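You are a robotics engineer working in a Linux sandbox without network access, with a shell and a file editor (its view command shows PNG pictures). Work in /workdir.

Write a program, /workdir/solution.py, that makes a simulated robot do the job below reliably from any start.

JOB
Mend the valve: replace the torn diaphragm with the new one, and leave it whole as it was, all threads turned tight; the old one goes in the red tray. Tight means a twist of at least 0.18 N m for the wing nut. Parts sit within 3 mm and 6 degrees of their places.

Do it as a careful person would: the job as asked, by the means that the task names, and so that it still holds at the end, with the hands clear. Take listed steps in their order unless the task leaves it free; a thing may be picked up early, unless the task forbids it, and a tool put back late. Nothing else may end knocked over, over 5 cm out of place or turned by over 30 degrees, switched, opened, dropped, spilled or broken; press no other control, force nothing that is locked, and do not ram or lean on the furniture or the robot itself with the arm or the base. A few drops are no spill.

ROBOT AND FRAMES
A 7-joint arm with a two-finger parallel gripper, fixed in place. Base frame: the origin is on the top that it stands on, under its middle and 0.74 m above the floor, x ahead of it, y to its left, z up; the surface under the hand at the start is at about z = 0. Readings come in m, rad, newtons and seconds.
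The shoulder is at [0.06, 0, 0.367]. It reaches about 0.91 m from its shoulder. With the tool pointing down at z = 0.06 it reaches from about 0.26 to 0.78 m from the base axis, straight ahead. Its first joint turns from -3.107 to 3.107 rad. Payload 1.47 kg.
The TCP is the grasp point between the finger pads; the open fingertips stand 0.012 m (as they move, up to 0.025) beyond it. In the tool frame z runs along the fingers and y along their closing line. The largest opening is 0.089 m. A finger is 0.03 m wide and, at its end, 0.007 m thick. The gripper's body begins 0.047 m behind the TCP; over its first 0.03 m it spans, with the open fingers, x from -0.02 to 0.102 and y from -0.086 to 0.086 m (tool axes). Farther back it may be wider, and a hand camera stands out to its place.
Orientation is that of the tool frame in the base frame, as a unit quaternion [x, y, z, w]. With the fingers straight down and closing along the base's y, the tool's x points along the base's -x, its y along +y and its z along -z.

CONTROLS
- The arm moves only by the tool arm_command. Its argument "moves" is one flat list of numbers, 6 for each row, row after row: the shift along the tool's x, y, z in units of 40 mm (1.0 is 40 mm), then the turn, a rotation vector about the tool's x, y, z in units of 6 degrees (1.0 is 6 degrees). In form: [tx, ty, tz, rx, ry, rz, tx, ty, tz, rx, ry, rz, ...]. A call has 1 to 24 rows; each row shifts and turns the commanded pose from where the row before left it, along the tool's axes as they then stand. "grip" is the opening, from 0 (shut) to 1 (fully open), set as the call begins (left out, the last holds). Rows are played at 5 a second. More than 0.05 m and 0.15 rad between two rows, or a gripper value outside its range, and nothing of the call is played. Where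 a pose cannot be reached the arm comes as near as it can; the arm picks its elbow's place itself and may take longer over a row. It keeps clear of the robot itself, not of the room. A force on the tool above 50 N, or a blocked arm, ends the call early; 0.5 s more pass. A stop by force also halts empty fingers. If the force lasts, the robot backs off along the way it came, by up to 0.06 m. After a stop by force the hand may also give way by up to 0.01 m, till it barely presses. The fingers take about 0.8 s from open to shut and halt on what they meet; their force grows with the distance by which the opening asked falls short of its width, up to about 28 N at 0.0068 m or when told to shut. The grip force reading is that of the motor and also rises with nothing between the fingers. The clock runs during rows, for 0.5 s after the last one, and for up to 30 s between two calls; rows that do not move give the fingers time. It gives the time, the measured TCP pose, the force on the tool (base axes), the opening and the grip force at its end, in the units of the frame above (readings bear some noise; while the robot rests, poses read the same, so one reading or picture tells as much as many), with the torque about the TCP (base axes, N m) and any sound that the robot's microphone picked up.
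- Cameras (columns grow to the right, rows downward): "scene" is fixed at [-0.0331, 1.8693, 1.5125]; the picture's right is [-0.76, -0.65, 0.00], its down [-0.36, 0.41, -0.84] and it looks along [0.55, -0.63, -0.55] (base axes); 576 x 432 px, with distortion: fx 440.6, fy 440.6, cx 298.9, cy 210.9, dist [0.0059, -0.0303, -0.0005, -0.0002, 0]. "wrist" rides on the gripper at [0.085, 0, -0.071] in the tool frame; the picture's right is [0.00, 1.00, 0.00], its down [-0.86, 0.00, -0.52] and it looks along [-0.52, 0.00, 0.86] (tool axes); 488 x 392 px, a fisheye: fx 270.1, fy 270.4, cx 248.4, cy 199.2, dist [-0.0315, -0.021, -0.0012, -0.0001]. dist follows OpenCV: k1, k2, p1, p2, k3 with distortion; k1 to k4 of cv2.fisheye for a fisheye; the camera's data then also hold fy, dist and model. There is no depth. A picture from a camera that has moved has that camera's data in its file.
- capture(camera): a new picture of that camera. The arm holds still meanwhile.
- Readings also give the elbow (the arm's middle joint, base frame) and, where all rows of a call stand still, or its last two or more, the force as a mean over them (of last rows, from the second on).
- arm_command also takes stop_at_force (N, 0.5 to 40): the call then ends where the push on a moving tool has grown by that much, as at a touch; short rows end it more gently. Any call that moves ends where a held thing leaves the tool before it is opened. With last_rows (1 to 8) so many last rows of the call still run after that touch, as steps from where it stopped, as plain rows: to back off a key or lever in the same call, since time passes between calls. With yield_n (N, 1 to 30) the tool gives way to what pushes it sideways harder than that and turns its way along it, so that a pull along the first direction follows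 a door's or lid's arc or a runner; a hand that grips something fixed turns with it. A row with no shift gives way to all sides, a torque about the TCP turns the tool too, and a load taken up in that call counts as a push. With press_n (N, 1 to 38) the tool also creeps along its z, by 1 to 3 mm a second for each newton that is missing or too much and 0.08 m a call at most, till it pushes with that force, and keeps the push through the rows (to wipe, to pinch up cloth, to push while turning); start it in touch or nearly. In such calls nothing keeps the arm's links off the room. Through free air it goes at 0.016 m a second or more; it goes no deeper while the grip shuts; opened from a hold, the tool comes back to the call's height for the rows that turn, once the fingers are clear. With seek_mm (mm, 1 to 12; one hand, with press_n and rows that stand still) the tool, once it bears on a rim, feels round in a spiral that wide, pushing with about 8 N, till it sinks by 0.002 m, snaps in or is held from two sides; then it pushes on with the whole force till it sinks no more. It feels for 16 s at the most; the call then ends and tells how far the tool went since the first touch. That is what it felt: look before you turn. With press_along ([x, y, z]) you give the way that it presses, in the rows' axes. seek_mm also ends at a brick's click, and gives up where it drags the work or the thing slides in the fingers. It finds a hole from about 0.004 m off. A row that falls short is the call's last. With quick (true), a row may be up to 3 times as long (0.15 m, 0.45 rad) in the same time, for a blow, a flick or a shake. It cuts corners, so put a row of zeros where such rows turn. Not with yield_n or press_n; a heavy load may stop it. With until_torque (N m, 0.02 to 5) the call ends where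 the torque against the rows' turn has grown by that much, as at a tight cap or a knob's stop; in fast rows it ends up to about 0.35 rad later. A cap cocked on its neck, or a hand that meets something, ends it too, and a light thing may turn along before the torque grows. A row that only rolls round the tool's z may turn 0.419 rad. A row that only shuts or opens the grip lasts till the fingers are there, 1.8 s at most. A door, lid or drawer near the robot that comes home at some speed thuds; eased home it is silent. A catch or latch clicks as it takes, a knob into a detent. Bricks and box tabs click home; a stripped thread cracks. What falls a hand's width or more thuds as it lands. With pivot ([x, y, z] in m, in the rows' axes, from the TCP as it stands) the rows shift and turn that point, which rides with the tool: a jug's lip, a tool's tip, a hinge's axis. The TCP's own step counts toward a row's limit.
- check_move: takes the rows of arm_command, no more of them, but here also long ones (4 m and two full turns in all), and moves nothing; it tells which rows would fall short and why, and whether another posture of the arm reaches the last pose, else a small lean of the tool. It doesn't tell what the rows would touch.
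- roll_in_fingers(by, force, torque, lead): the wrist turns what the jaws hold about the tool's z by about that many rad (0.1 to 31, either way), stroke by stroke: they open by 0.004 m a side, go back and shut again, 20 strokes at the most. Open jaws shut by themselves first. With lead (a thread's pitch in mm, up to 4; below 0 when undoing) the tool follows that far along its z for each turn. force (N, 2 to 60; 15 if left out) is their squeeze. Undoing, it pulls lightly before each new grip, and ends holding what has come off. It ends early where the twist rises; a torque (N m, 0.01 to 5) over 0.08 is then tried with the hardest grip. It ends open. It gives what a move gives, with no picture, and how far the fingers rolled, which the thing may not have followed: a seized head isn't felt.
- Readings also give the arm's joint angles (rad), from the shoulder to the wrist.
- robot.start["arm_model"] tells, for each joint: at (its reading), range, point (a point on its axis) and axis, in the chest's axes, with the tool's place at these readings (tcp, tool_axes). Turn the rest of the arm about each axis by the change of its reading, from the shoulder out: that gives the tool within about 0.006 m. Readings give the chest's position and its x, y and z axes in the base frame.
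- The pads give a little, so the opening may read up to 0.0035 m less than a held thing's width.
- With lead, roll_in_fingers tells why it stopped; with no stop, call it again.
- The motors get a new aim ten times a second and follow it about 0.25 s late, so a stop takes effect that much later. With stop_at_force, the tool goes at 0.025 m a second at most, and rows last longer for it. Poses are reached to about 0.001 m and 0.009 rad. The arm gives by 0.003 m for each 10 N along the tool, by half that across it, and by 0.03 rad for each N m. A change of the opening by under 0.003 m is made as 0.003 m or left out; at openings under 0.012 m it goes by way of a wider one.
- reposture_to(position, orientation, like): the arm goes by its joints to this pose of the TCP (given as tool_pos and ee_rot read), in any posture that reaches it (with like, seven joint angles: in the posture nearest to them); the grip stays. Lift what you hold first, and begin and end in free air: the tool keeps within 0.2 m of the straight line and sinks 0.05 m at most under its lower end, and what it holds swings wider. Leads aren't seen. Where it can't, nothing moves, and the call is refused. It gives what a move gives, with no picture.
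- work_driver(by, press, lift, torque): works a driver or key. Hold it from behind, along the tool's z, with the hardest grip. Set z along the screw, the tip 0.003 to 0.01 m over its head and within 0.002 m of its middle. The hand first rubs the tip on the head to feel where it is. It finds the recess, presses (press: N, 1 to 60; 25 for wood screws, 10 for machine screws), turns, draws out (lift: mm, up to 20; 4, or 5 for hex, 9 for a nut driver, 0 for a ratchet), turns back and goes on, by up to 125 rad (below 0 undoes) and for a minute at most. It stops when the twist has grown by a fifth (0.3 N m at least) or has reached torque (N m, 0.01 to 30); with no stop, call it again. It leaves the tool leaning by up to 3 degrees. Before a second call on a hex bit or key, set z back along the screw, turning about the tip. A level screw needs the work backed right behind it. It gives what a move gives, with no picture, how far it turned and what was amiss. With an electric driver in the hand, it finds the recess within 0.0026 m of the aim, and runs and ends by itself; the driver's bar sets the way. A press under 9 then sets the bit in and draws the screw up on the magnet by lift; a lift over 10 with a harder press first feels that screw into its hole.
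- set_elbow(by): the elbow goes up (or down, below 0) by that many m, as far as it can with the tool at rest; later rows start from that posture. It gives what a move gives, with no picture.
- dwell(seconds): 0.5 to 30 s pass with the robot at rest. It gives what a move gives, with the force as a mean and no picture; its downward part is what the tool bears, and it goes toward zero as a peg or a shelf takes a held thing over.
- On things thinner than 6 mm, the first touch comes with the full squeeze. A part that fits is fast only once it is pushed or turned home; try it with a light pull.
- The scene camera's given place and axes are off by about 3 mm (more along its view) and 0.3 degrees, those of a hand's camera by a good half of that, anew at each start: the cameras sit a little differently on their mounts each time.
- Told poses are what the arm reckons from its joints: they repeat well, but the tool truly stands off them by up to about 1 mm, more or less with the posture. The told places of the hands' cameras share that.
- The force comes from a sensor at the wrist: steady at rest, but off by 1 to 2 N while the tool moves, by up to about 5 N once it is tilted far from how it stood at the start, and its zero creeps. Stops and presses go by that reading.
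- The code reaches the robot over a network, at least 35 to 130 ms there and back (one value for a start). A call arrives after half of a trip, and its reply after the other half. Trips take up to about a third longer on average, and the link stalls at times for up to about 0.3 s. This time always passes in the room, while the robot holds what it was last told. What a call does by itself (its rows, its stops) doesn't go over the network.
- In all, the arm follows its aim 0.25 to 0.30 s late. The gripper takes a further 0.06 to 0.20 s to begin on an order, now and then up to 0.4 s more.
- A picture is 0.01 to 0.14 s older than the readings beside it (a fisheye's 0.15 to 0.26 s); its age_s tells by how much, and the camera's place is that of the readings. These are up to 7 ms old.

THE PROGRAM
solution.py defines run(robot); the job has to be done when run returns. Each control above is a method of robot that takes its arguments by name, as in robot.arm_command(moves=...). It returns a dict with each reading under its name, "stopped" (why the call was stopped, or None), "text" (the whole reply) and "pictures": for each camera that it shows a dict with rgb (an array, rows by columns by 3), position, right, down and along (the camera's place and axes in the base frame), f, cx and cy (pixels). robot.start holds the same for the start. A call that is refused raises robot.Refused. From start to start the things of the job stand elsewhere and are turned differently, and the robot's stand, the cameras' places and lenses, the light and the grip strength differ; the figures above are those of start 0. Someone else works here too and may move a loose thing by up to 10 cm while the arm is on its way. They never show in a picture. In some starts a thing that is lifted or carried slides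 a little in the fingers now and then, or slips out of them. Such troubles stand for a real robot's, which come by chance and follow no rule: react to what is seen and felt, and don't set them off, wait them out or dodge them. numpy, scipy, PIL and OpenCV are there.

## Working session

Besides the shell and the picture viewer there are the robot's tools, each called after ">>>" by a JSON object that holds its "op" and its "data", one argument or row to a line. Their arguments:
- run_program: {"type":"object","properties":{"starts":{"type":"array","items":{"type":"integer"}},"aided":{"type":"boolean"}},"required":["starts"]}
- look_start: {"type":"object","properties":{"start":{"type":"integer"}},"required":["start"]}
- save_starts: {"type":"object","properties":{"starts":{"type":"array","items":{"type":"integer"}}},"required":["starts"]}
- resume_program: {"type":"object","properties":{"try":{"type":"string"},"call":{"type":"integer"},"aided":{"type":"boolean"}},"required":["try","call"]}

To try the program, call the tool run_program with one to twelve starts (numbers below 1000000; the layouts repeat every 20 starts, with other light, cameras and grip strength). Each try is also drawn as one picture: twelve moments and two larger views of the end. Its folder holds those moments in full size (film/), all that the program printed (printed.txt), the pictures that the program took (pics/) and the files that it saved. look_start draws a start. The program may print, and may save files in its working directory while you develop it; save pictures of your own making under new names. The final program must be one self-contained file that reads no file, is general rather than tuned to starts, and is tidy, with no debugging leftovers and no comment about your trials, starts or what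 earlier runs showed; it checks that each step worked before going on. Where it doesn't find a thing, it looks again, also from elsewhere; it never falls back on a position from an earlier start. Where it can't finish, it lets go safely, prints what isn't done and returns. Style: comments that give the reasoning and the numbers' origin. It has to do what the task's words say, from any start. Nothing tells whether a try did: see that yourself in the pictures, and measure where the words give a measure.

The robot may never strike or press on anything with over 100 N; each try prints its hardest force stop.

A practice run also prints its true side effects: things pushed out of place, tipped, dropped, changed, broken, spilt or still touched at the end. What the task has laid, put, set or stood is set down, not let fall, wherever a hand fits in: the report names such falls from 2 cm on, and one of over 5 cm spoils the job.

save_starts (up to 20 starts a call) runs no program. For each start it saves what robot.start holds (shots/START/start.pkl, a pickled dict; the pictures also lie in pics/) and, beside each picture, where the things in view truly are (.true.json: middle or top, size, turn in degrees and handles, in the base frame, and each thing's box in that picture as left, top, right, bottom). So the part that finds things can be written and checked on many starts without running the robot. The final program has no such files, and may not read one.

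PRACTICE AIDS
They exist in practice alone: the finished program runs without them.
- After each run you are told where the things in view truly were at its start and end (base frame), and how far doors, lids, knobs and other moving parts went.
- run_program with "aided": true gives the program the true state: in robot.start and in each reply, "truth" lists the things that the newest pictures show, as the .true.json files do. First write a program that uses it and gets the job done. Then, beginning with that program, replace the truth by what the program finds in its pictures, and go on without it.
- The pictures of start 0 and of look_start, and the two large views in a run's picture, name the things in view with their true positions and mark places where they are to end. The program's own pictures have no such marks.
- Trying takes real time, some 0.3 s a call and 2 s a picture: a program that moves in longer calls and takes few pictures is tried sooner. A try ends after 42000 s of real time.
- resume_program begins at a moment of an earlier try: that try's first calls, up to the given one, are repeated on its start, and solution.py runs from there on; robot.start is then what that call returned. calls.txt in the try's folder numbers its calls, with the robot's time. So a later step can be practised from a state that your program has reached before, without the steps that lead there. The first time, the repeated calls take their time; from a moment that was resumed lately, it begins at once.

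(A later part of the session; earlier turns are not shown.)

View /workdir/tmp/w0.png

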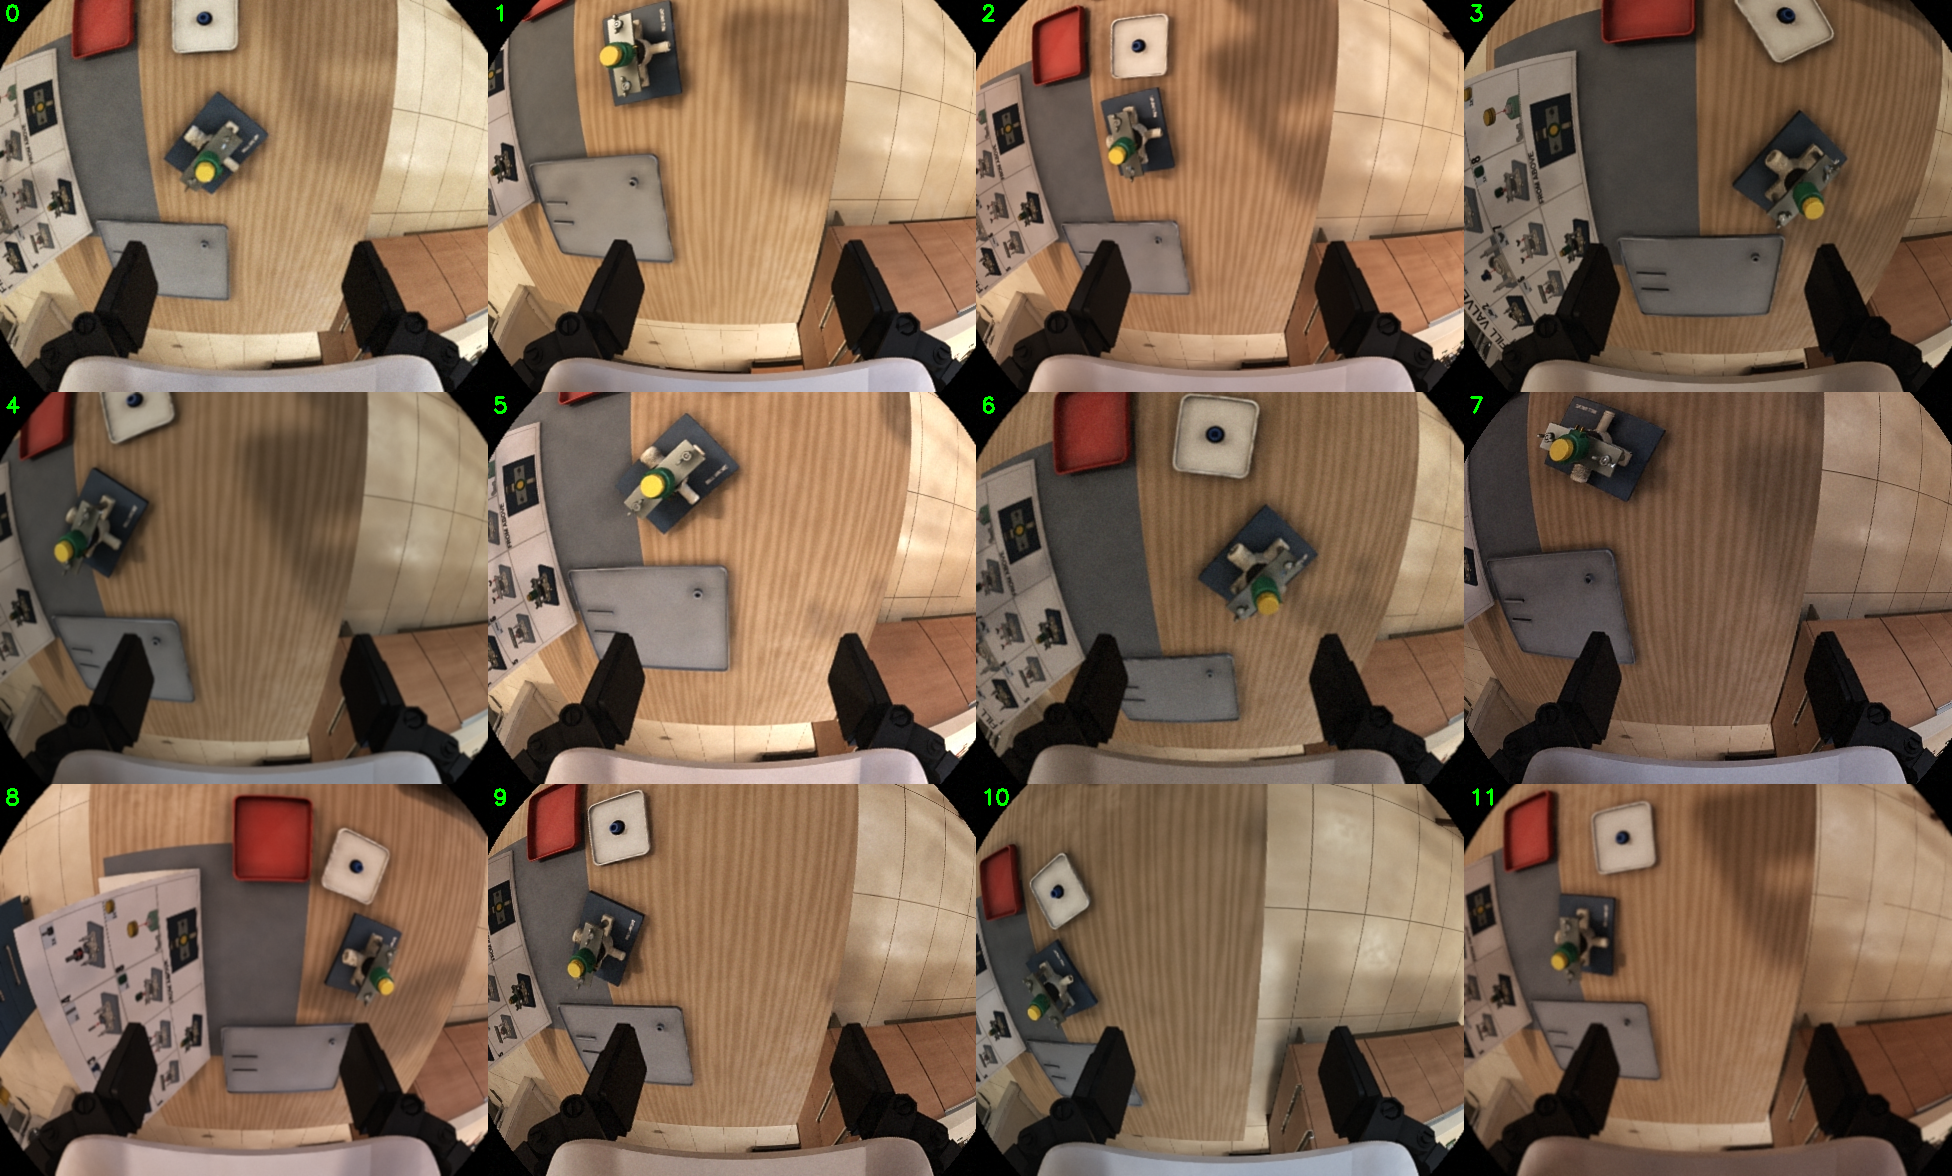

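View /workdir/tmp/w1.png

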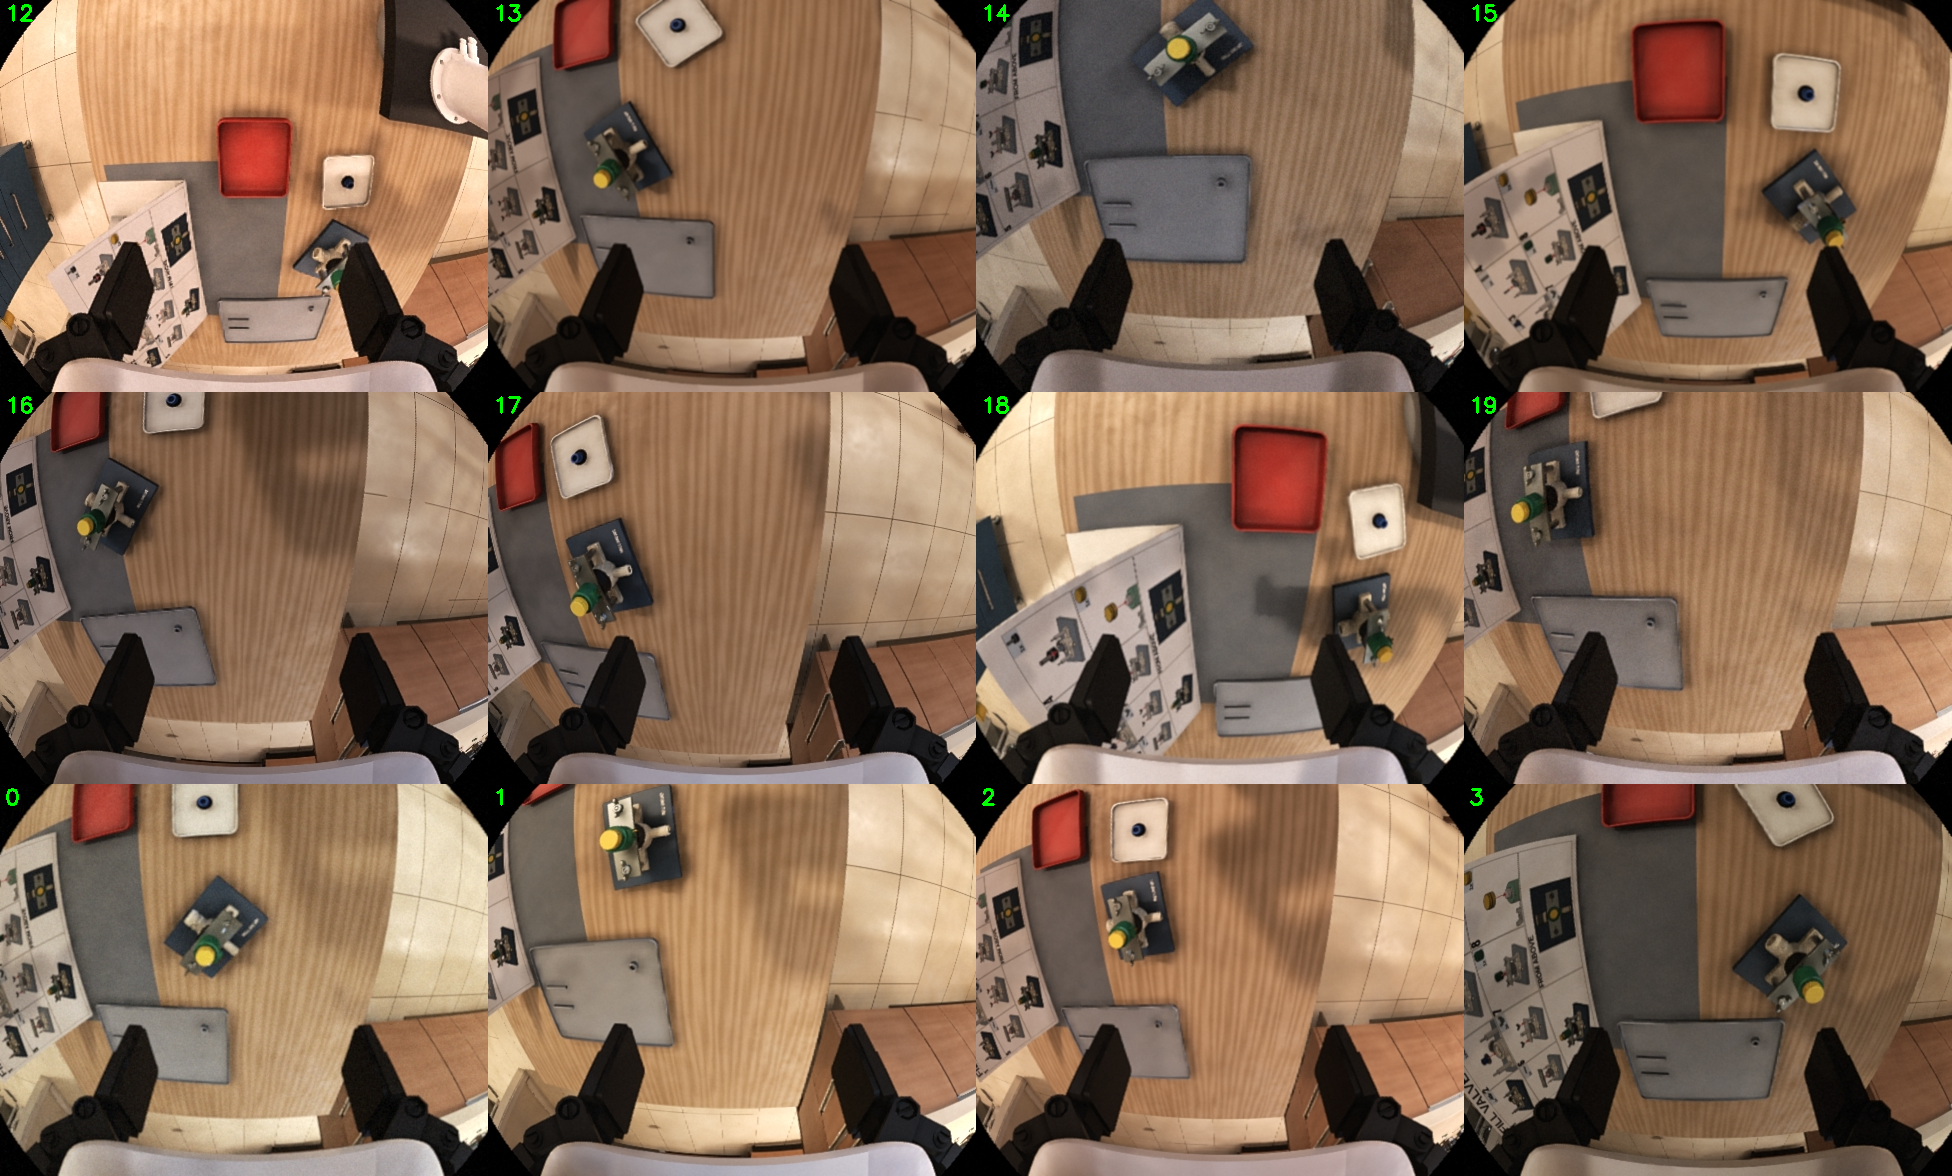

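```bash
cd /workdir; cat > tmp/lib0.py <<'E'
import numpy as np, cv2, pickle
from scipy.spatial.transform import Rotation as Rot
CAM=np.array([0.085,0,-0.071])
def down(yaw):
    c,s=np.cos(yaw),np.sin(yaw)
    return np.array([[c,s,0],[s,-c,0],[0,0,-1.]])  # tool x along yaw
class A:
    def __init__(s,robot):
        s.r=robot; s.last=robot.start; s.n=0
    @property
    def p(s): return np.array(s.last['tool_pos'])
    @property
    def R(s): return Rot.from_quat(s.last['ee_rot']).as_matrix()
    def rows(s,p,R,step=0.04,ang=0.14):
        p0,R0=s.p,s.R
        rv=Rot.from_matrix(R0.T@R).as_rotvec()
        n=max(1,int(np.ceil(max(np.linalg.norm(p-p0)/step,np.linalg.norm(rv)/ang))))
        out=[]
        for i in range(n):
            Ri=R0@Rot.from_rotvec(rv*i/n).as_matrix()
            out.append(list(Ri.T@(p-p0)/n/0.04)+list(rv/n/np.radians(6)))
        return out
    def cmd(s,rows,**k):
        s.last=s.r.arm_command(moves=[float(x) for r in rows for x in r],**k); return s.last
    def go(s,p,R=None,step=0.04,**k):
        p=np.array(p,float); R=s.R if R is None else R
        rows=s.rows(p,R,step)
        for i in range(0,len(rows),24):
            s.cmd(rows[i:i+24],**k)
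            if s.last['stopped']: break
        s.log('go',p)
        return s.last
    def log(s,t,p=None):
        l=s.last
        print(t,'t',l['time_s'],'pos',l['tool_pos'],'err',None if p is None else np.round((s.p-p)*1e3,1),'F',l['force'],'M',l['moment'],'gap',l['finger_gap'],l['grip_force'],'stop',l['stopped'])
    def snap(s,name):
        r=s.r.capture(camera='wrist'); pic=r['pictures']['wrist']
        pickle.dump(dict(pic=pic,truth=r.get('truth'),p=s.p,R=s.R),open(f'{name}.pkl','wb'))
        return pic
    def view(s,target,dist,az,el):
        # camera looks at target from azimuth az (deg), elevation el
        az,el=np.radians(az),np.radians(el)
        R=down(az)@Rot.from_rotvec([0,-(np.radians(58.8)-el),0]).as_matrix()
        al=R@np.array([-0.5183,0,0.8552])
        c=np.array(target)-al*dist
        return c-R@CAM,R
E
cat > tmp/m.py <<'E'
def run(robot):
    a=A(robot)
    print(robot.start.keys()); print(robot.start.get('truth'))
    a.go([0.5,-0.1,0.35],down(np.pi))
    print(a.last['text'], a.last.keys(), a.last.get('pictures',{}).keys())
    a.go([0.55,-0.15,0.35],down(np.pi/2))
    p,R=a.view([0.565,-0.432,0.133],0.30,90,40); print(p); a.go(p,R); a.snap('l0')
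    for i,(x,y,z) in enumerate([(0.69,-0.47,0.19),(0.565,-0.47,0.19),(0.44,-0.47,0.19),(0.44,-0.39,0.075),(0.565,-0.39,0.075),(0.69,-0.39,0.075)]):
        p,R=a.view([x,y,z],0.19,90,45); print(p); a.go(p,R); a.snap('l%d'%(i+1))
    a.go([0.5,-0.1,0.3],down(np.pi/2))
    V=[0.493,-0.002,0.075]
    for i,(az,el,d) in enumerate([(134,60,0.2),(134,40,0.2),(180,45,0.2),(224,45,0.2),(270,45,0.2),(314,45,0.2),(224,85,0.2)]):
        p,R=a.view(V,d,az,el); print(p); a.go(p,R); a.snap('v%d'%i); print(a.last['joint angles'])
E
cat tmp/lib0.py tmp/m.py > solution.py
```

```text
(no output)
```

>>> {"op": "run_program", "data": {
  "starts": [15],
  "aided": true
}}

```text
start 15: the program ran to its end; ended at 28 s after 31 calls; force stops 0; side effects: none; picture: runs/003_start15/film.png
truly, at the start (base frame, m): fill valve body middle [0.493, -0.002, 0.043], turned -136.0 degrees; new diaphragm middle [0.317, -0.039, 0.013], turned -179.0 degrees; valve bonnet middle [0.493, -0.002, 0.079], turned -136.0 degrees; clamp bracket middle [0.493, -0.002, 0.072], turned -136.0 degrees; solenoid coil middle [0.489, 0.002, 0.09], turned -136.0 degrees; wing nut middle [0.524, 0.028, 0.083], turned -136.0 degrees; wing nut middle [0.462, -0.031, 0.083], turned -136.0 degrees; coil cap middle [0.493, -0.002, 0.112], turned -136.0 degrees; scrap top [0.29, -0.215, 0.004], turned -180.0 degrees; red tray middle [0.29, -0.215, 0.013], turned -180.0 degrees; white spares tray middle [0.317, -0.039, 0.006], turned -179.0 degrees; valve leaflet middle [0.565, -0.432, 0.133], turned 180.0 degrees
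truly, at the end (base frame, m): fill valve body middle [0.493, -0.002, 0.043], turned -136.0 degrees; new diaphragm middle [0.317, -0.039, 0.013], turned -179.0 degrees; valve bonnet middle [0.493, -0.002, 0.079], turned -136.0 degrees; clamp bracket middle [0.493, -0.002, 0.072], turned -136.0 degrees; solenoid coil middle [0.489, 0.002, 0.09], turned -136.0 degrees; wing nut middle [0.524, 0.028, 0.083], turned -136.0 degrees; wing nut middle [0.462, -0.031, 0.083], turned -136.0 degrees; coil cap middle [0.493, -0.002, 0.112], turned -136.0 degrees; scrap top [0.29, -0.215, 0.004], turned -180.0 degrees; white spares tray middle [0.317, -0.039, 0.006], turned -179.0 degrees; red tray middle [0.29, -0.215, 0.013], turned -180.0 degrees; grey work tray middle [0.802, -0.16, 0.008], turned -180.0 degrees
 gap 0.0888 0.1 stop None
[ 0.565      -0.43508907  0.27563242]
go t 7.4 pos [0.5347, -0.141, 0.3455] err [-30.3 294.1  69.9] F [-0.1, 0.1, 0.4] M [-0.02, -0.01, 0.01] gap 0.0888 0.1 stop None
[ 0.44       -0.43508907  0.27563242]
go t 9.3 pos [0.4821, -0.3016, 0.3069] err [ 42.1 133.5  31.3] F [0.0, -0.2, 0.3] M [0.03, 0.01, 0.0] gap 0.0888 0.1 stop None
[ 0.44       -0.35508907  0.16063242]
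go t 10.3 pos [0.4806, -0.3021, 0.3026] err [ 40.6  53.  142. ] F [-0.1, -0.1, 0.2] M [0.01, 0.0, 0.01] gap 0.0888 0.1 stop None
[ 0.565      -0.35508907  0.16063242]
go t 11.3 pos [0.4822, -0.3016, 0.2999] err [-82.8  53.5 139.3] F [-0.2, -0.2, 0.1] M [0.02, -0.02, 0.02] gap 0.0888 0.1 stop None
[ 0.69       -0.35508907  0.16063242]
go t 12.3 pos [0.4821, -0.3016, 0.3] err [-207.9   53.5  139.4] F [-0.2, -0.2, 0.2] M [0.02, -0.03, 0.02] gap 0.0888 0.0 stop None
go t 13.3 pos [0.4806, -0.2962, 0.2998] err [ -19.4 -196.2   -0.2] F [-0.1, -0.1, 0.1] M [0.0, -0.01, 0.01] gap 0.0888 0.1 stop None
[0.48149588 0.00991286 0.17540885]
go t 15.9 pos [0.4821, 0.0101, 0.1746] err [ 0.6  0.2 -0.8] F [-0.1, 0.1, 0.3] M [-0.01, -0.02, 0.01] gap 0.0888 0.0 stop None
[-1.768, -1.682, 1.375, 2.274, 1.532, 1.812, 3.056]
[0.45833381 0.03389789 0.16368931]
go t 16.9 pos [0.4799, 0.0125, 0.1738] err [ 21.6 -21.4  10.1] F [-0.2, -0.1, 0.1] M [0.02, -0.03, 0.01] gap 0.0888 0.1 stop None
[-1.73, -1.702, 1.377, 2.299, 1.539, 1.791, 3.061]
[ 0.45101575 -0.002       0.16770124]
go t 18.9 pos [0.4514, -0.0023, 0.1673] err [ 0.4 -0.3 -0.4] F [0.0, 0.0, 0.3] M [0.0, 0.0, 0.01] gap 0.0888 0.0 stop None
[-1.511, -1.642, 1.459, 2.602, 1.712, 1.557, 2.182]
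[ 0.46279906 -0.03116471  0.16770124]
go t 20.9 pos [0.4632, -0.0308, 0.1685] err [0.4 0.4 0.8] F [-0.1, 0.3, 0.2] M [-0.04, -0.01, 0.0] gap 0.0888 0.0 stop None
[-1.792, -1.562, 1.428, 2.484, 1.679, 1.726, 1.258]
[ 0.493      -0.04398425  0.16770124]
go t 22.9 pos [0.4925, -0.0438, 0.1672] err [-0.5  0.2 -0.5] F [-0.2, 0.3, 0.2] M [-0.06, -0.04, 0.0] gap 0.0888 0.2 stop None
[-2.042, -1.511, 1.445, 2.21, 1.559, 1.85, 0.473]
[ 0.52216471 -0.03220094  0.16770124]
go t 24.9 pos [0.522, -0.0326, 0.1678] err [-0.2 -0.4  0.1] F [-0.3, 0.1, 0.0] M [-0.02, -0.05, 0.0] gap 0.0888 0.0 stop None
[-2.138, -1.503, 1.464, 1.948, 1.428, 1.885, -0.162]
[0.51272818 0.01705129 0.17300023]
go t 28.3 pos [0.5132, 0.0171, 0.1727] err [ 0.5  0.  -0.3] F [-0.2, -0.7, 0.2] M [0.08, -0.02, -0.02] gap 0.0888 0.1 stop None
[-1.915, -1.688, 1.408, 1.812, 1.183, 1.841, 1.705]
```

```bash
cd /workdir; ls runs/003_start15 runs/003_start15/pics; head -c 5000 runs/003_start15/printed.txt | tail -c 3000; cat runs/003_start15/calls.txt | head -20
```

```text
runs/003_start15:
calls.txt
film
film.png
l0.pkl
l1.pkl
l2.pkl
l3.pkl
l4.pkl
l5.pkl
l6.pkl
pics
printed.txt
solution.py
v0.pkl
v1.pkl
v2.pkl
v3.pkl
v4.pkl
v5.pkl
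v6.pkl

runs/003_start15/pics:
000_scene.json
000_scene.png
000_wrist.json
000_wrist.png
005_wrist.json
005_wrist.png
007_wrist.json
007_wrist.png
009_wrist.json
009_wrist.png
011_wrist.json
011_wrist.png
013_wrist.json
013_wrist.png
016_wrist.json
016_wrist.png
018_wrist.json
018_wrist.png
022_wrist.json
022_wrist.png
024_wrist.json
024_wrist.png
026_wrist.json
026_wrist.png
028_wrist.json
028_wrist.png
031_wrist.json
031_wrist.png
033_wrist.json
033_wrist.png
036_wrist.json
036_wrist.png
e
time_s: 1.6
tool_pos: [0.5005, -0.0994, 0.3502]
ee_rot: [0.0, 1.0, 0.0, -0.001]
force: [0.0, 0.1, 0.2]
moment: [-0.03, -0.02, 0.0]
finger_gap: 0.0888
grip_force: 0.1
joint angles: [-0.939, -0.096, 0.693, 2.054, 0.066, 1.162, 2.868]
elbow: [0.0939, 0.0102, 0.663]
joints allow a turn about the tool's z of: [0.175, -5.934]
chest position: [0.0, -0.0, 0.3671]
chest axes: [[1.0, 0.0, 0.0], [0.0, 1.0, 0.0], [0.0, 0.0, 1.0]] dict_keys(['stopped', 'text', 'time_s', 'tool_pos', 'ee_rot', 'force', 'moment', 'finger_gap', 'grip_force', 'joint angles', 'elbow', "joints allow a turn about the tool's z of", 'chest position', 'chest axes', 'truth', 'pictures']) dict_keys([])
go t 4.5 pos [0.533, -0.1345, 0.3498] err [-17.   15.5  -0.2] F [-0.2, -0.1, 0.2] M [0.0, -0.03, 0.01] gap 0.0888 0.1 stop None
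[ 0.565      -0.30547107  0.28594373]
go t 5.4 pos [0.5332, -0.1359, 0.3487] err [-31.8 169.6  62.8] F [-0.1, -0.2, 0.1] M [0.02, -0.01, 0.01] gap 0.0888 0.1 stop None
[ 0.69       -0.43508907  0.27563242]
go t 6.4 pos [0.5342, -0.1372, 0.3476] err [-155.8  297.9   72. ] F [0.0, 0.0, 0.3] M [0.0, 0.0, 0.01] gap 0.0888 0.1 stop None
[ 0.565      -0.43508907  0.27563242]
go t 7.4 pos [0.5347, -0.141, 0.3455] err [-30.3 294.1  69.9] F [-0.1, 0.1, 0.4] M [-0.02, -0.01, 0.01] gap 0.0888 0.1 stop None
[ 0.44       -0.43508907  0.27563242]
go t 9.3 pos [0.4821, -0.3016, 0.3069] err [ 42.1 133.5  31.3] F [0.0, -0.2, 0.3] M [0.03, 0.01, 0.0] gap 0.0888 0.1 stop None
[ 0.44       -0.35508907  0.16063242]
go t 10.3 pos [0.4806, -0.3021, 0.3026] err [ 40.6  53.  142. ] F [-0.1, -0.1, 0.2] M [0.01, 0.0, 0.01] gap 0.0888 0.1 stop None
[ 0.565      -0.35508907  0.16063242]
go t 11.3 pos [0.4822, -0.3016, 0.2999] err [-82.8  53.5 139.3] F [-0.2, -0.2, 0.1] M [0.02, -0.02, 0.02] gap 0.0888 0.1 stop None
[ 0.69       -0.35508907  0.16063242]
go t 12.3 pos [0.4821, -0.3016, 0.3] err [-207.9   53.5  139.4] F [-0.2, -0.2, 0.2] M [0.02, -0.03, 0.02] gap 0.0888 0.0 stop None
go t 13.3 pos [0.4806, -0.2962, 0.2998] err [ -19.4 -196.2   -0.2] F [-0.1, -0.1, 0.1] M [0.0, -0.01, 0.01] gap 0.0888 0.1 stop None
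[0.48149588 0.00991286 0.17540885]
go t 15.9 pos [0.4821, 0.0101, 0.1746] err [ 0.6  0.2 -0.8] F [-0.1, 0.1, 0.3] M [-0.01, -0.02, 0.01] gap 0.0888 0.0 stop None
[-1.768, -1.682, 1.375, 2.274, 1.532, 1.812, 3.056]
[0.45833381 0.03389789 0.16368931]
go t 16.9 pos [0.4799, 0.0125, 0.1738] err [ 21.6 -21.4  10.1] F [-0.2, -0.1, 0.1] M [0.02, -0.03, 0.01] gap 0.0888 0.1 stop None
[-1.73, -1.702, 1.377, 2.299, 1.539, 1.791, 3.061]
[ 0.45101575 -0.002       0.16770124]
go t 18.9 pos [0.4514, -0.0023, 0.1673] err [ 0.4 -0.3 -0.4] F [0.0, 0.0, 0.3] M [0.0, 0.0, 0.01] gap 0.0888 0.0 stop None
[-1.511, -1.642, 1.459, 2.602, 1.712, 1.557, 2.182]
[ 0.46279906 -0.03116471  0.16770124]
go t 20.9 pos [0.4632, -0.0308, 0.1685] err [0.4 0.4 0.8] F [-0.1, 0.3, 0.2] M [-0.04, -0.01, 0.0] gap 0.0888 0.0 stop None
[-1.792, -1.562, 1.428, 2.484, 1.679, 1.726, 1.258]
[ 0.493      -0.04398425  0.16770124]
go1 1.6 s arm_command
2 4.5 s arm_command
3 5.4 s arm_command
4 5.5 s capture
5 6.4 s arm_command
6 6.5 s capture
7 7.4 s arm_command
8 7.5 s capture
9 9.3 s arm_command
10 9.5 s capture
11 10.3 s arm_command
12 10.4 s capture
13 11.3 s arm_command
14 11.4 s capture
15 12.3 s arm_command
16 12.4 s capture
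17 13.3 s arm_command
18 15.9 s arm_command
19 16.0 s capture
20 16.9 s arm_command
```

View /workdir/runs/003_start15/film.png

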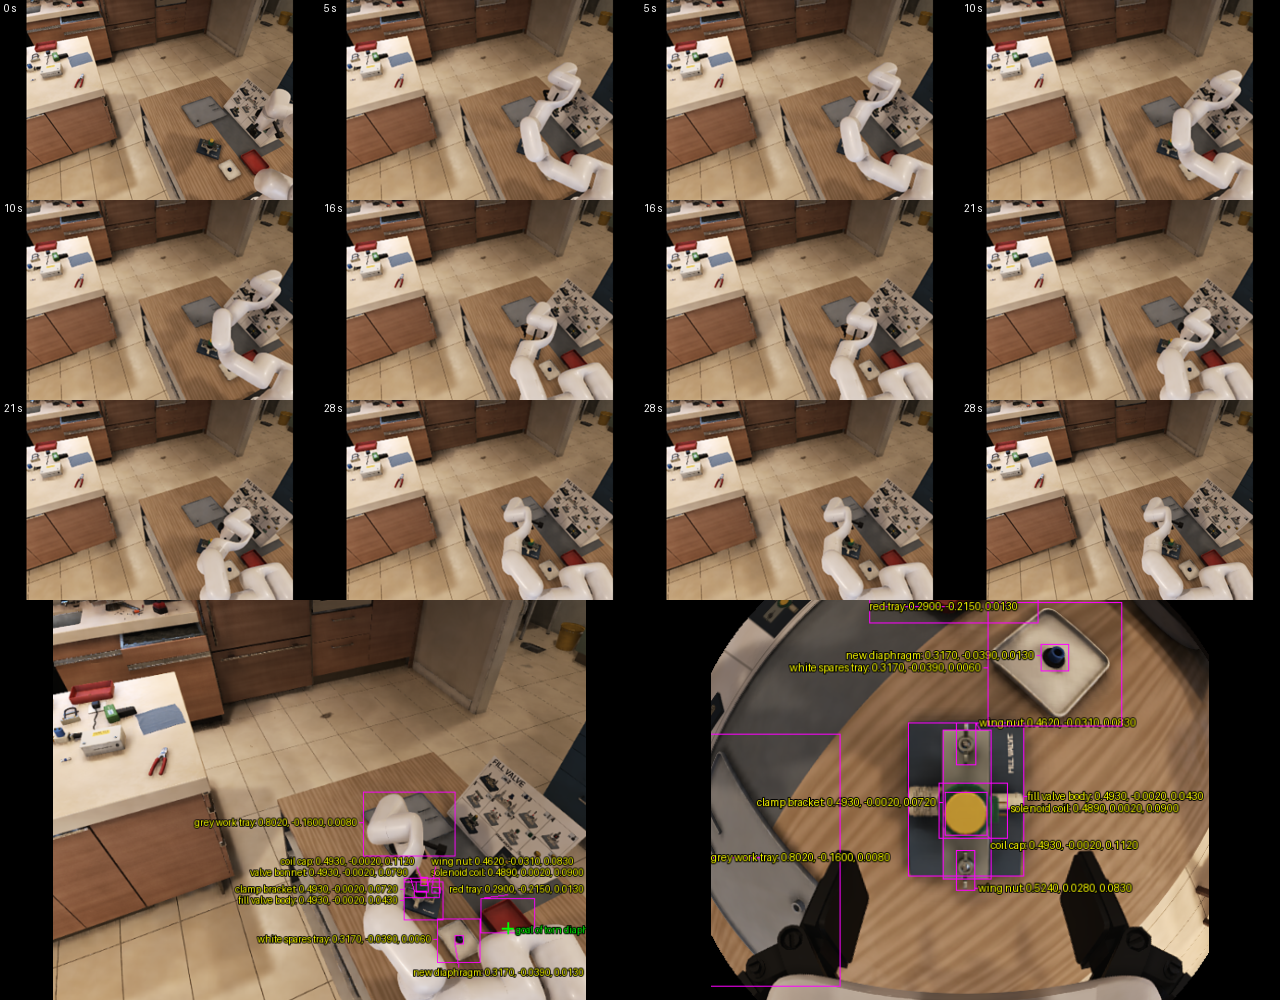

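```bash
cd /workdir; cat > tmp/mont.py <<'E'
import sys,pickle,cv2,numpy as np
# usage: mont.py out cols scale crop(x0,y0,x1,y1|-) files...
out,cols,sc,crop=sys.argv[1],int(sys.argv[2]),float(sys.argv[3]),sys.argv[4]
ims=[]
for f in sys.argv[5:]:
    im=pickle.load(open(f,'rb'))['pic']['rgb'][:,:,::-1] if f.endswith('pkl') else cv2.imread(f)
    if crop!='-':
        x0,y0,x1,y1=map(int,crop.split(',')); im=im[y0:y1,x0:x1]
    im=cv2.resize(im,None,fx=sc,fy=sc,interpolation=cv2.INTER_CUBIC)
    cv2.putText(im,f.split('/')[-1][:-4],(5,15),0,.5,(0,255,0),1); ims.append(im)
while len(ims)%cols: ims.append(ims[0]*0)
cv2.imwrite(out,np.vstack([np.hstack(ims[i:i+cols]) for i in range(0,len(ims),cols)]))
E
python3 tmp/mont.py tmp/a.png 3 2.6 130,90,370,330 runs/003_start15/v{0,2,3,4,5,6}.pkl
```

```text
(no output)
```

View /workdir/tmp/a.png

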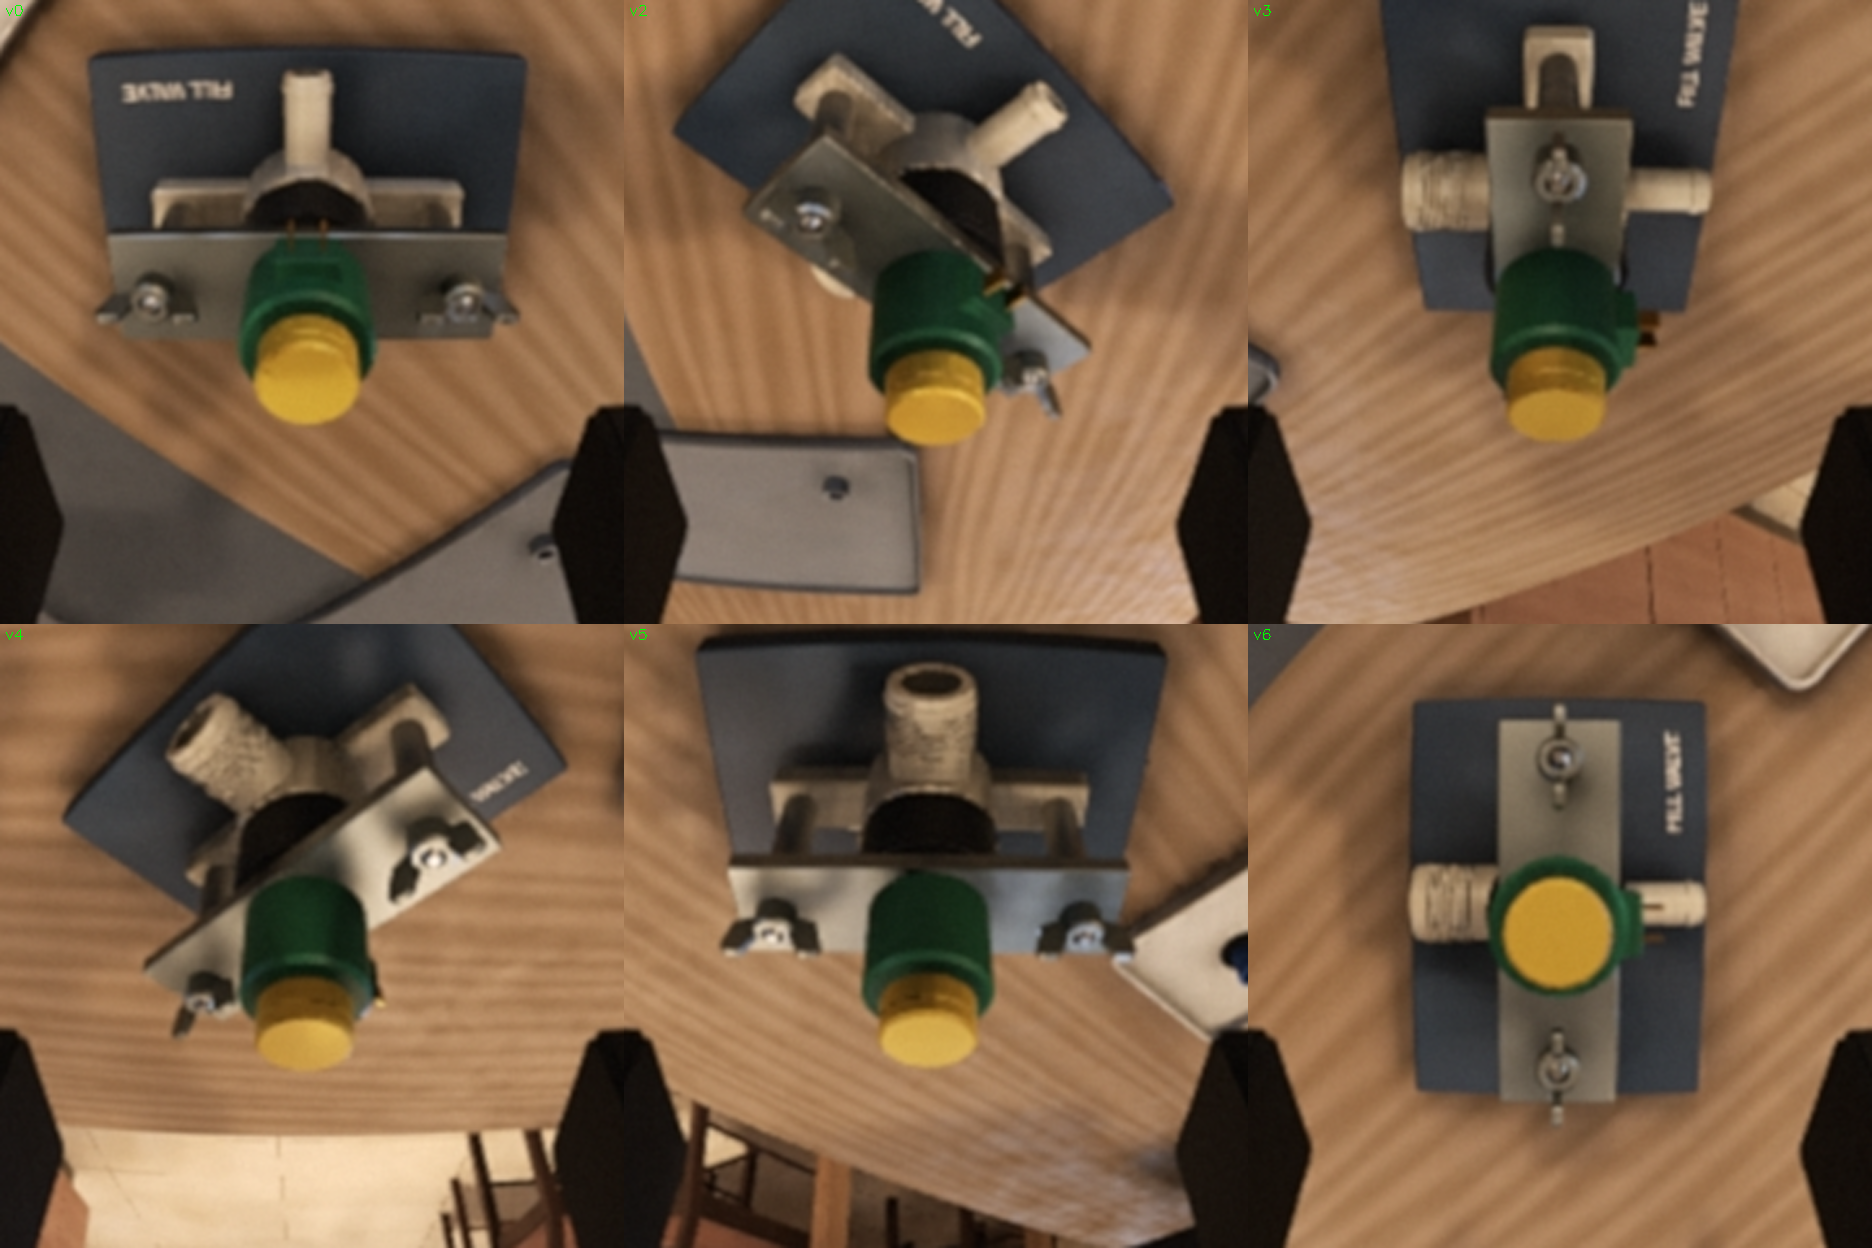

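```bash
cd /workdir; cat > tmp/m.py <<'E'
def run(robot):
    a=A(robot)
    a.go([0.5,-0.1,0.35],down(np.pi))
    a.go([0.55,-0.15,0.35],down(np.pi/2))
    p,R=a.view([0.565,-0.432,0.133],0.30,90,40); print(p); a.go(p,R); a.snap('l0')
    for i,(x,y,z) in enumerate([(0.69,-0.46,0.17),(0.565,-0.46,0.17),(0.44,-0.46,0.17),(0.44,-0.385,0.065),(0.565,-0.385,0.065),(0.69,-0.385,0.065)]):
        p,R=a.view([x,y,z],0.20,90,45); print(p); a.go(p,R); a.snap('l%d'%(i+1))
    a.go([0.55,-0.15,0.3],down(np.pi/2))
    a.go([0.65,-0.15,0.2],down(np.pi))
    a.snap('t0')
    for i,(x,y,az,el) in enumerate([(0.75,-0.06,180,60),(0.75,-0.06,180,40),(0.8,-0.26,180,60),(0.8,-0.26,140,45)]):
        p,R=a.view([x,y,0.01],0.17,az,el); print(p); a.go(p,R); a.snap('t%d'%(i+1))
    a.go([0.6,-0.15,0.25],down(np.pi))
    a.go([0.33,-0.07,0.25],down(np.pi))
    for i,(az,el) in enumerate([(180,85),(90,60),(90,35)]):
        p,R=a.view([0.312,-0.067,0.013],0.165,az,el); print(p); a.go(p,R); a.snap('d%d'%(i))
E
cat tmp/lib0.py tmp/m.py > solution.py
```

```text
(no output)
```

>>> {"op": "run_program", "data": {
  "starts": [17],
  "aided": true
}}

```text
start 17: the program ran to its end; ended at 43 s after 35 calls; force stops 0; side effects: none; picture: runs/004_start17/film.png
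truly, at the start (base frame, m): fill valve body middle [0.501, -0.045, 0.043], turned -168.0 degrees; new diaphragm middle [0.312, -0.067, 0.013], turned -171.0 degrees; valve bonnet middle [0.501, -0.045, 0.079], turned -168.0 degrees; clamp bracket middle [0.501, -0.045, 0.072], turned -168.0 degrees; solenoid coil middle [0.5, -0.04, 0.09], turned -168.0 degrees; wing nut middle [0.543, -0.035, 0.083], turned -168.0 degrees; wing nut middle [0.459, -0.054, 0.083], turned -168.0 degrees; coil cap middle [0.501, -0.045, 0.112], turned -168.0 degrees; scrap top [0.29, -0.215, 0.004], turned 180.0 degrees; white spares tray middle [0.312, -0.067, 0.006], turned -171.0 degrees
truly, at the end (base frame, m): fill valve body middle [0.501, -0.045, 0.043], turned -168.0 degrees; new diaphragm middle [0.312, -0.067, 0.013], turned -171.0 degrees; valve bonnet middle [0.501, -0.045, 0.079], turned -168.0 degrees; clamp bracket middle [0.501, -0.045, 0.072], turned -168.0 degrees; solenoid coil middle [0.5, -0.04, 0.09], turned -168.0 degrees; wing nut middle [0.459, -0.054, 0.083], turned -168.0 degrees; coil cap middle [0.501, -0.045, 0.112], turned -168.0 degrees; white spares tray middle [0.312, -0.067, 0.006], turned -171.0 degrees; red tray middle [0.29, -0.215, 0.013], turned 180.0 degrees; teal t-shirt middle [0.153, 0.102, -0.15], its own corners (two of the hem, then the upper outer ends) [[0.183, 0.118, -0.172], [0.156, 0.121, -0.18], [0.083, 0.18, -0.18], [0.193, 0.007, -0.179]], the middle of its top edge [0.112, 0.08, -0.179], 21% lying open; white washing tub middle [0.154, 0.101, -0.15], turned 8.0 degrees; dishwasher sump middle [0.56, 0.06, -0.157], turned 0.0 degrees; valve leaflet middle [0.53, -0.43, 0.133], turned 180.0 degrees
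.0 stop None
[ 0.565      -0.41801575  0.26270124]
go t 10.6 pos [0.5647, -0.4174, 0.2626] err [-0.3  0.6 -0.1] F [-0.1, 0.3, -0.5] M [-0.06, -0.02, 0.02] gap 0.0889 0.0 stop None
[ 0.44       -0.41801575  0.26270124]
go t 12.9 pos [0.4412, -0.4188, 0.2629] err [ 1.2 -0.8  0.2] F [0.3, 0.2, -0.3] M [-0.04, 0.04, -0.02] gap 0.0889 0.0 stop None
[ 0.44       -0.34301575  0.15770124]
go t 15.2 pos [0.439, -0.3426, 0.1586] err [-1.   0.4  0.9] F [0.0, 0.2, -0.7] M [-0.05, -0.01, 0.0] gap 0.0889 0.2 stop None
[ 0.565      -0.34301575  0.15770124]
go t 16.8 pos [0.565, -0.3431, 0.1564] err [ 0.  -0.1 -1.3] F [0.5, -0.3, -0.3] M [0.02, 0.05, -0.01] gap 0.0889 0.1 stop None
[ 0.69       -0.34301575  0.15770124]
go t 18.4 pos [0.6897, -0.3439, 0.1585] err [-0.3 -0.9  0.8] F [0.2, -0.1, -0.1] M [0.0, 0.02, 0.0] gap 0.0889 0.0 stop None
go t 20.6 pos [0.5487, -0.1502, 0.2996] err [-1.3 -0.2 -0.4] F [0.1, 0.0, -0.2] M [0.02, 0.01, 0.01] gap 0.0889 0.1 stop None
go t 23.6 pos [0.6505, -0.149, 0.2005] err [0.5 1.  0.5] F [-0.2, -0.3, 0.1] M [0.05, -0.05, -0.01] gap 0.0889 0.1 stop None
[ 0.74844746 -0.06        0.08443284]
go t 25.5 pos [0.7483, -0.0593, 0.0845] err [-0.1  0.7  0.1] F [-0.1, 0.6, -0.1] M [-0.07, -0.01, 0.0] gap 0.0889 0.1 stop None
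[ 0.72308356 -0.06        0.07941299]
go t 26.8 pos [0.7226, -0.0598, 0.0805] err [-0.5  0.2  1.1] F [-0.2, 0.3, -0.2] M [-0.04, -0.02, 0.0] gap 0.0889 0.0 stop None
[ 0.79844746 -0.26        0.08443284]
go t 28.6 pos [0.7693, -0.1831, 0.0808] err [-29.1  76.9  -3.6] F [-0.5, 0.6, 0.0] M [-0.06, -0.08, -0.01] gap 0.0889 0.0 stop None
[ 0.78409365 -0.24665298  0.08149477]
go t 31.3 pos [0.7856, -0.2464, 0.0829] err [1.5 0.3 1.4] F [-0.2, 0.5, -0.7] M [-0.07, -0.06, 0.0] gap 0.0889 0.1 stop None
go t 34.2 pos [0.5998, -0.1506, 0.2495] err [-0.2 -0.6 -0.5] F [0.2, -0.1, -0.1] M [0.02, 0.01, 0.01] gap 0.0889 0.0 stop None
go t 36.4 pos [0.3288, -0.0703, 0.2505] err [-1.2 -0.3  0.5] F [0.2, -0.1, -0.1] M [0.02, 0.02, 0.01] gap 0.0889 0.1 stop None
[ 0.34248697 -0.067       0.07613435]
go t 38.1 pos [0.3423, -0.0671, 0.0756] err [-0.2 -0.1 -0.5] F [0.3, -0.4, 0.7] M [0.07, -0.02, -0.01] gap 0.0889 0.0 stop None
[ 0.312      -0.06794885  0.0831035 ]
go t 41.3 pos [0.3122, -0.0686, 0.0832] err [ 0.2 -0.7  0.1] F [0.0, 0.1, 0.0] M [0.0, 0.0, 0.0] gap 0.0889 0.2 stop None
[ 0.312      -0.03823292  0.07693635]
go t 42.8 pos [0.3114, -0.0383, 0.0773] err [-0.6 -0.1  0.4] F [0.3, 0.1, -0.7] M [-0.05, 0.03, -0.01] gap 0.0889 0.0 stop None
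```

```bash
cd /workdir; python3 - <<'E'
import pickle,cv2,numpy as np
ims=[]
for i in range(7):
    pic=pickle.load(open(f'runs/004_start17/l{i}.pkl','rb'))['pic']
    im=pic['rgb'][::-1,::-1,::-1]
    ims.append(im)
cv2.imwrite('tmp/a.png',cv2.resize(ims[0],None,fx=3,fy=3,interpolation=cv2.INTER_CUBIC))
c=[cv2.resize(i[90:330,100:380],None,fx=2.3,fy=2.3,interpolation=cv2.INTER_CUBIC) for i in ims[1:]]
cv2.imwrite('tmp/b.png',np.vstack([np.hstack(c[:3]),np.hstack(c[:2:-1])]))
E
python3 tmp/mont.py tmp/c.png 4 2 130,90,370,330 runs/004_start17/t{0,1,2,3,4}.pkl runs/004_start17/d?.pkl
```

```text
(no output)
```

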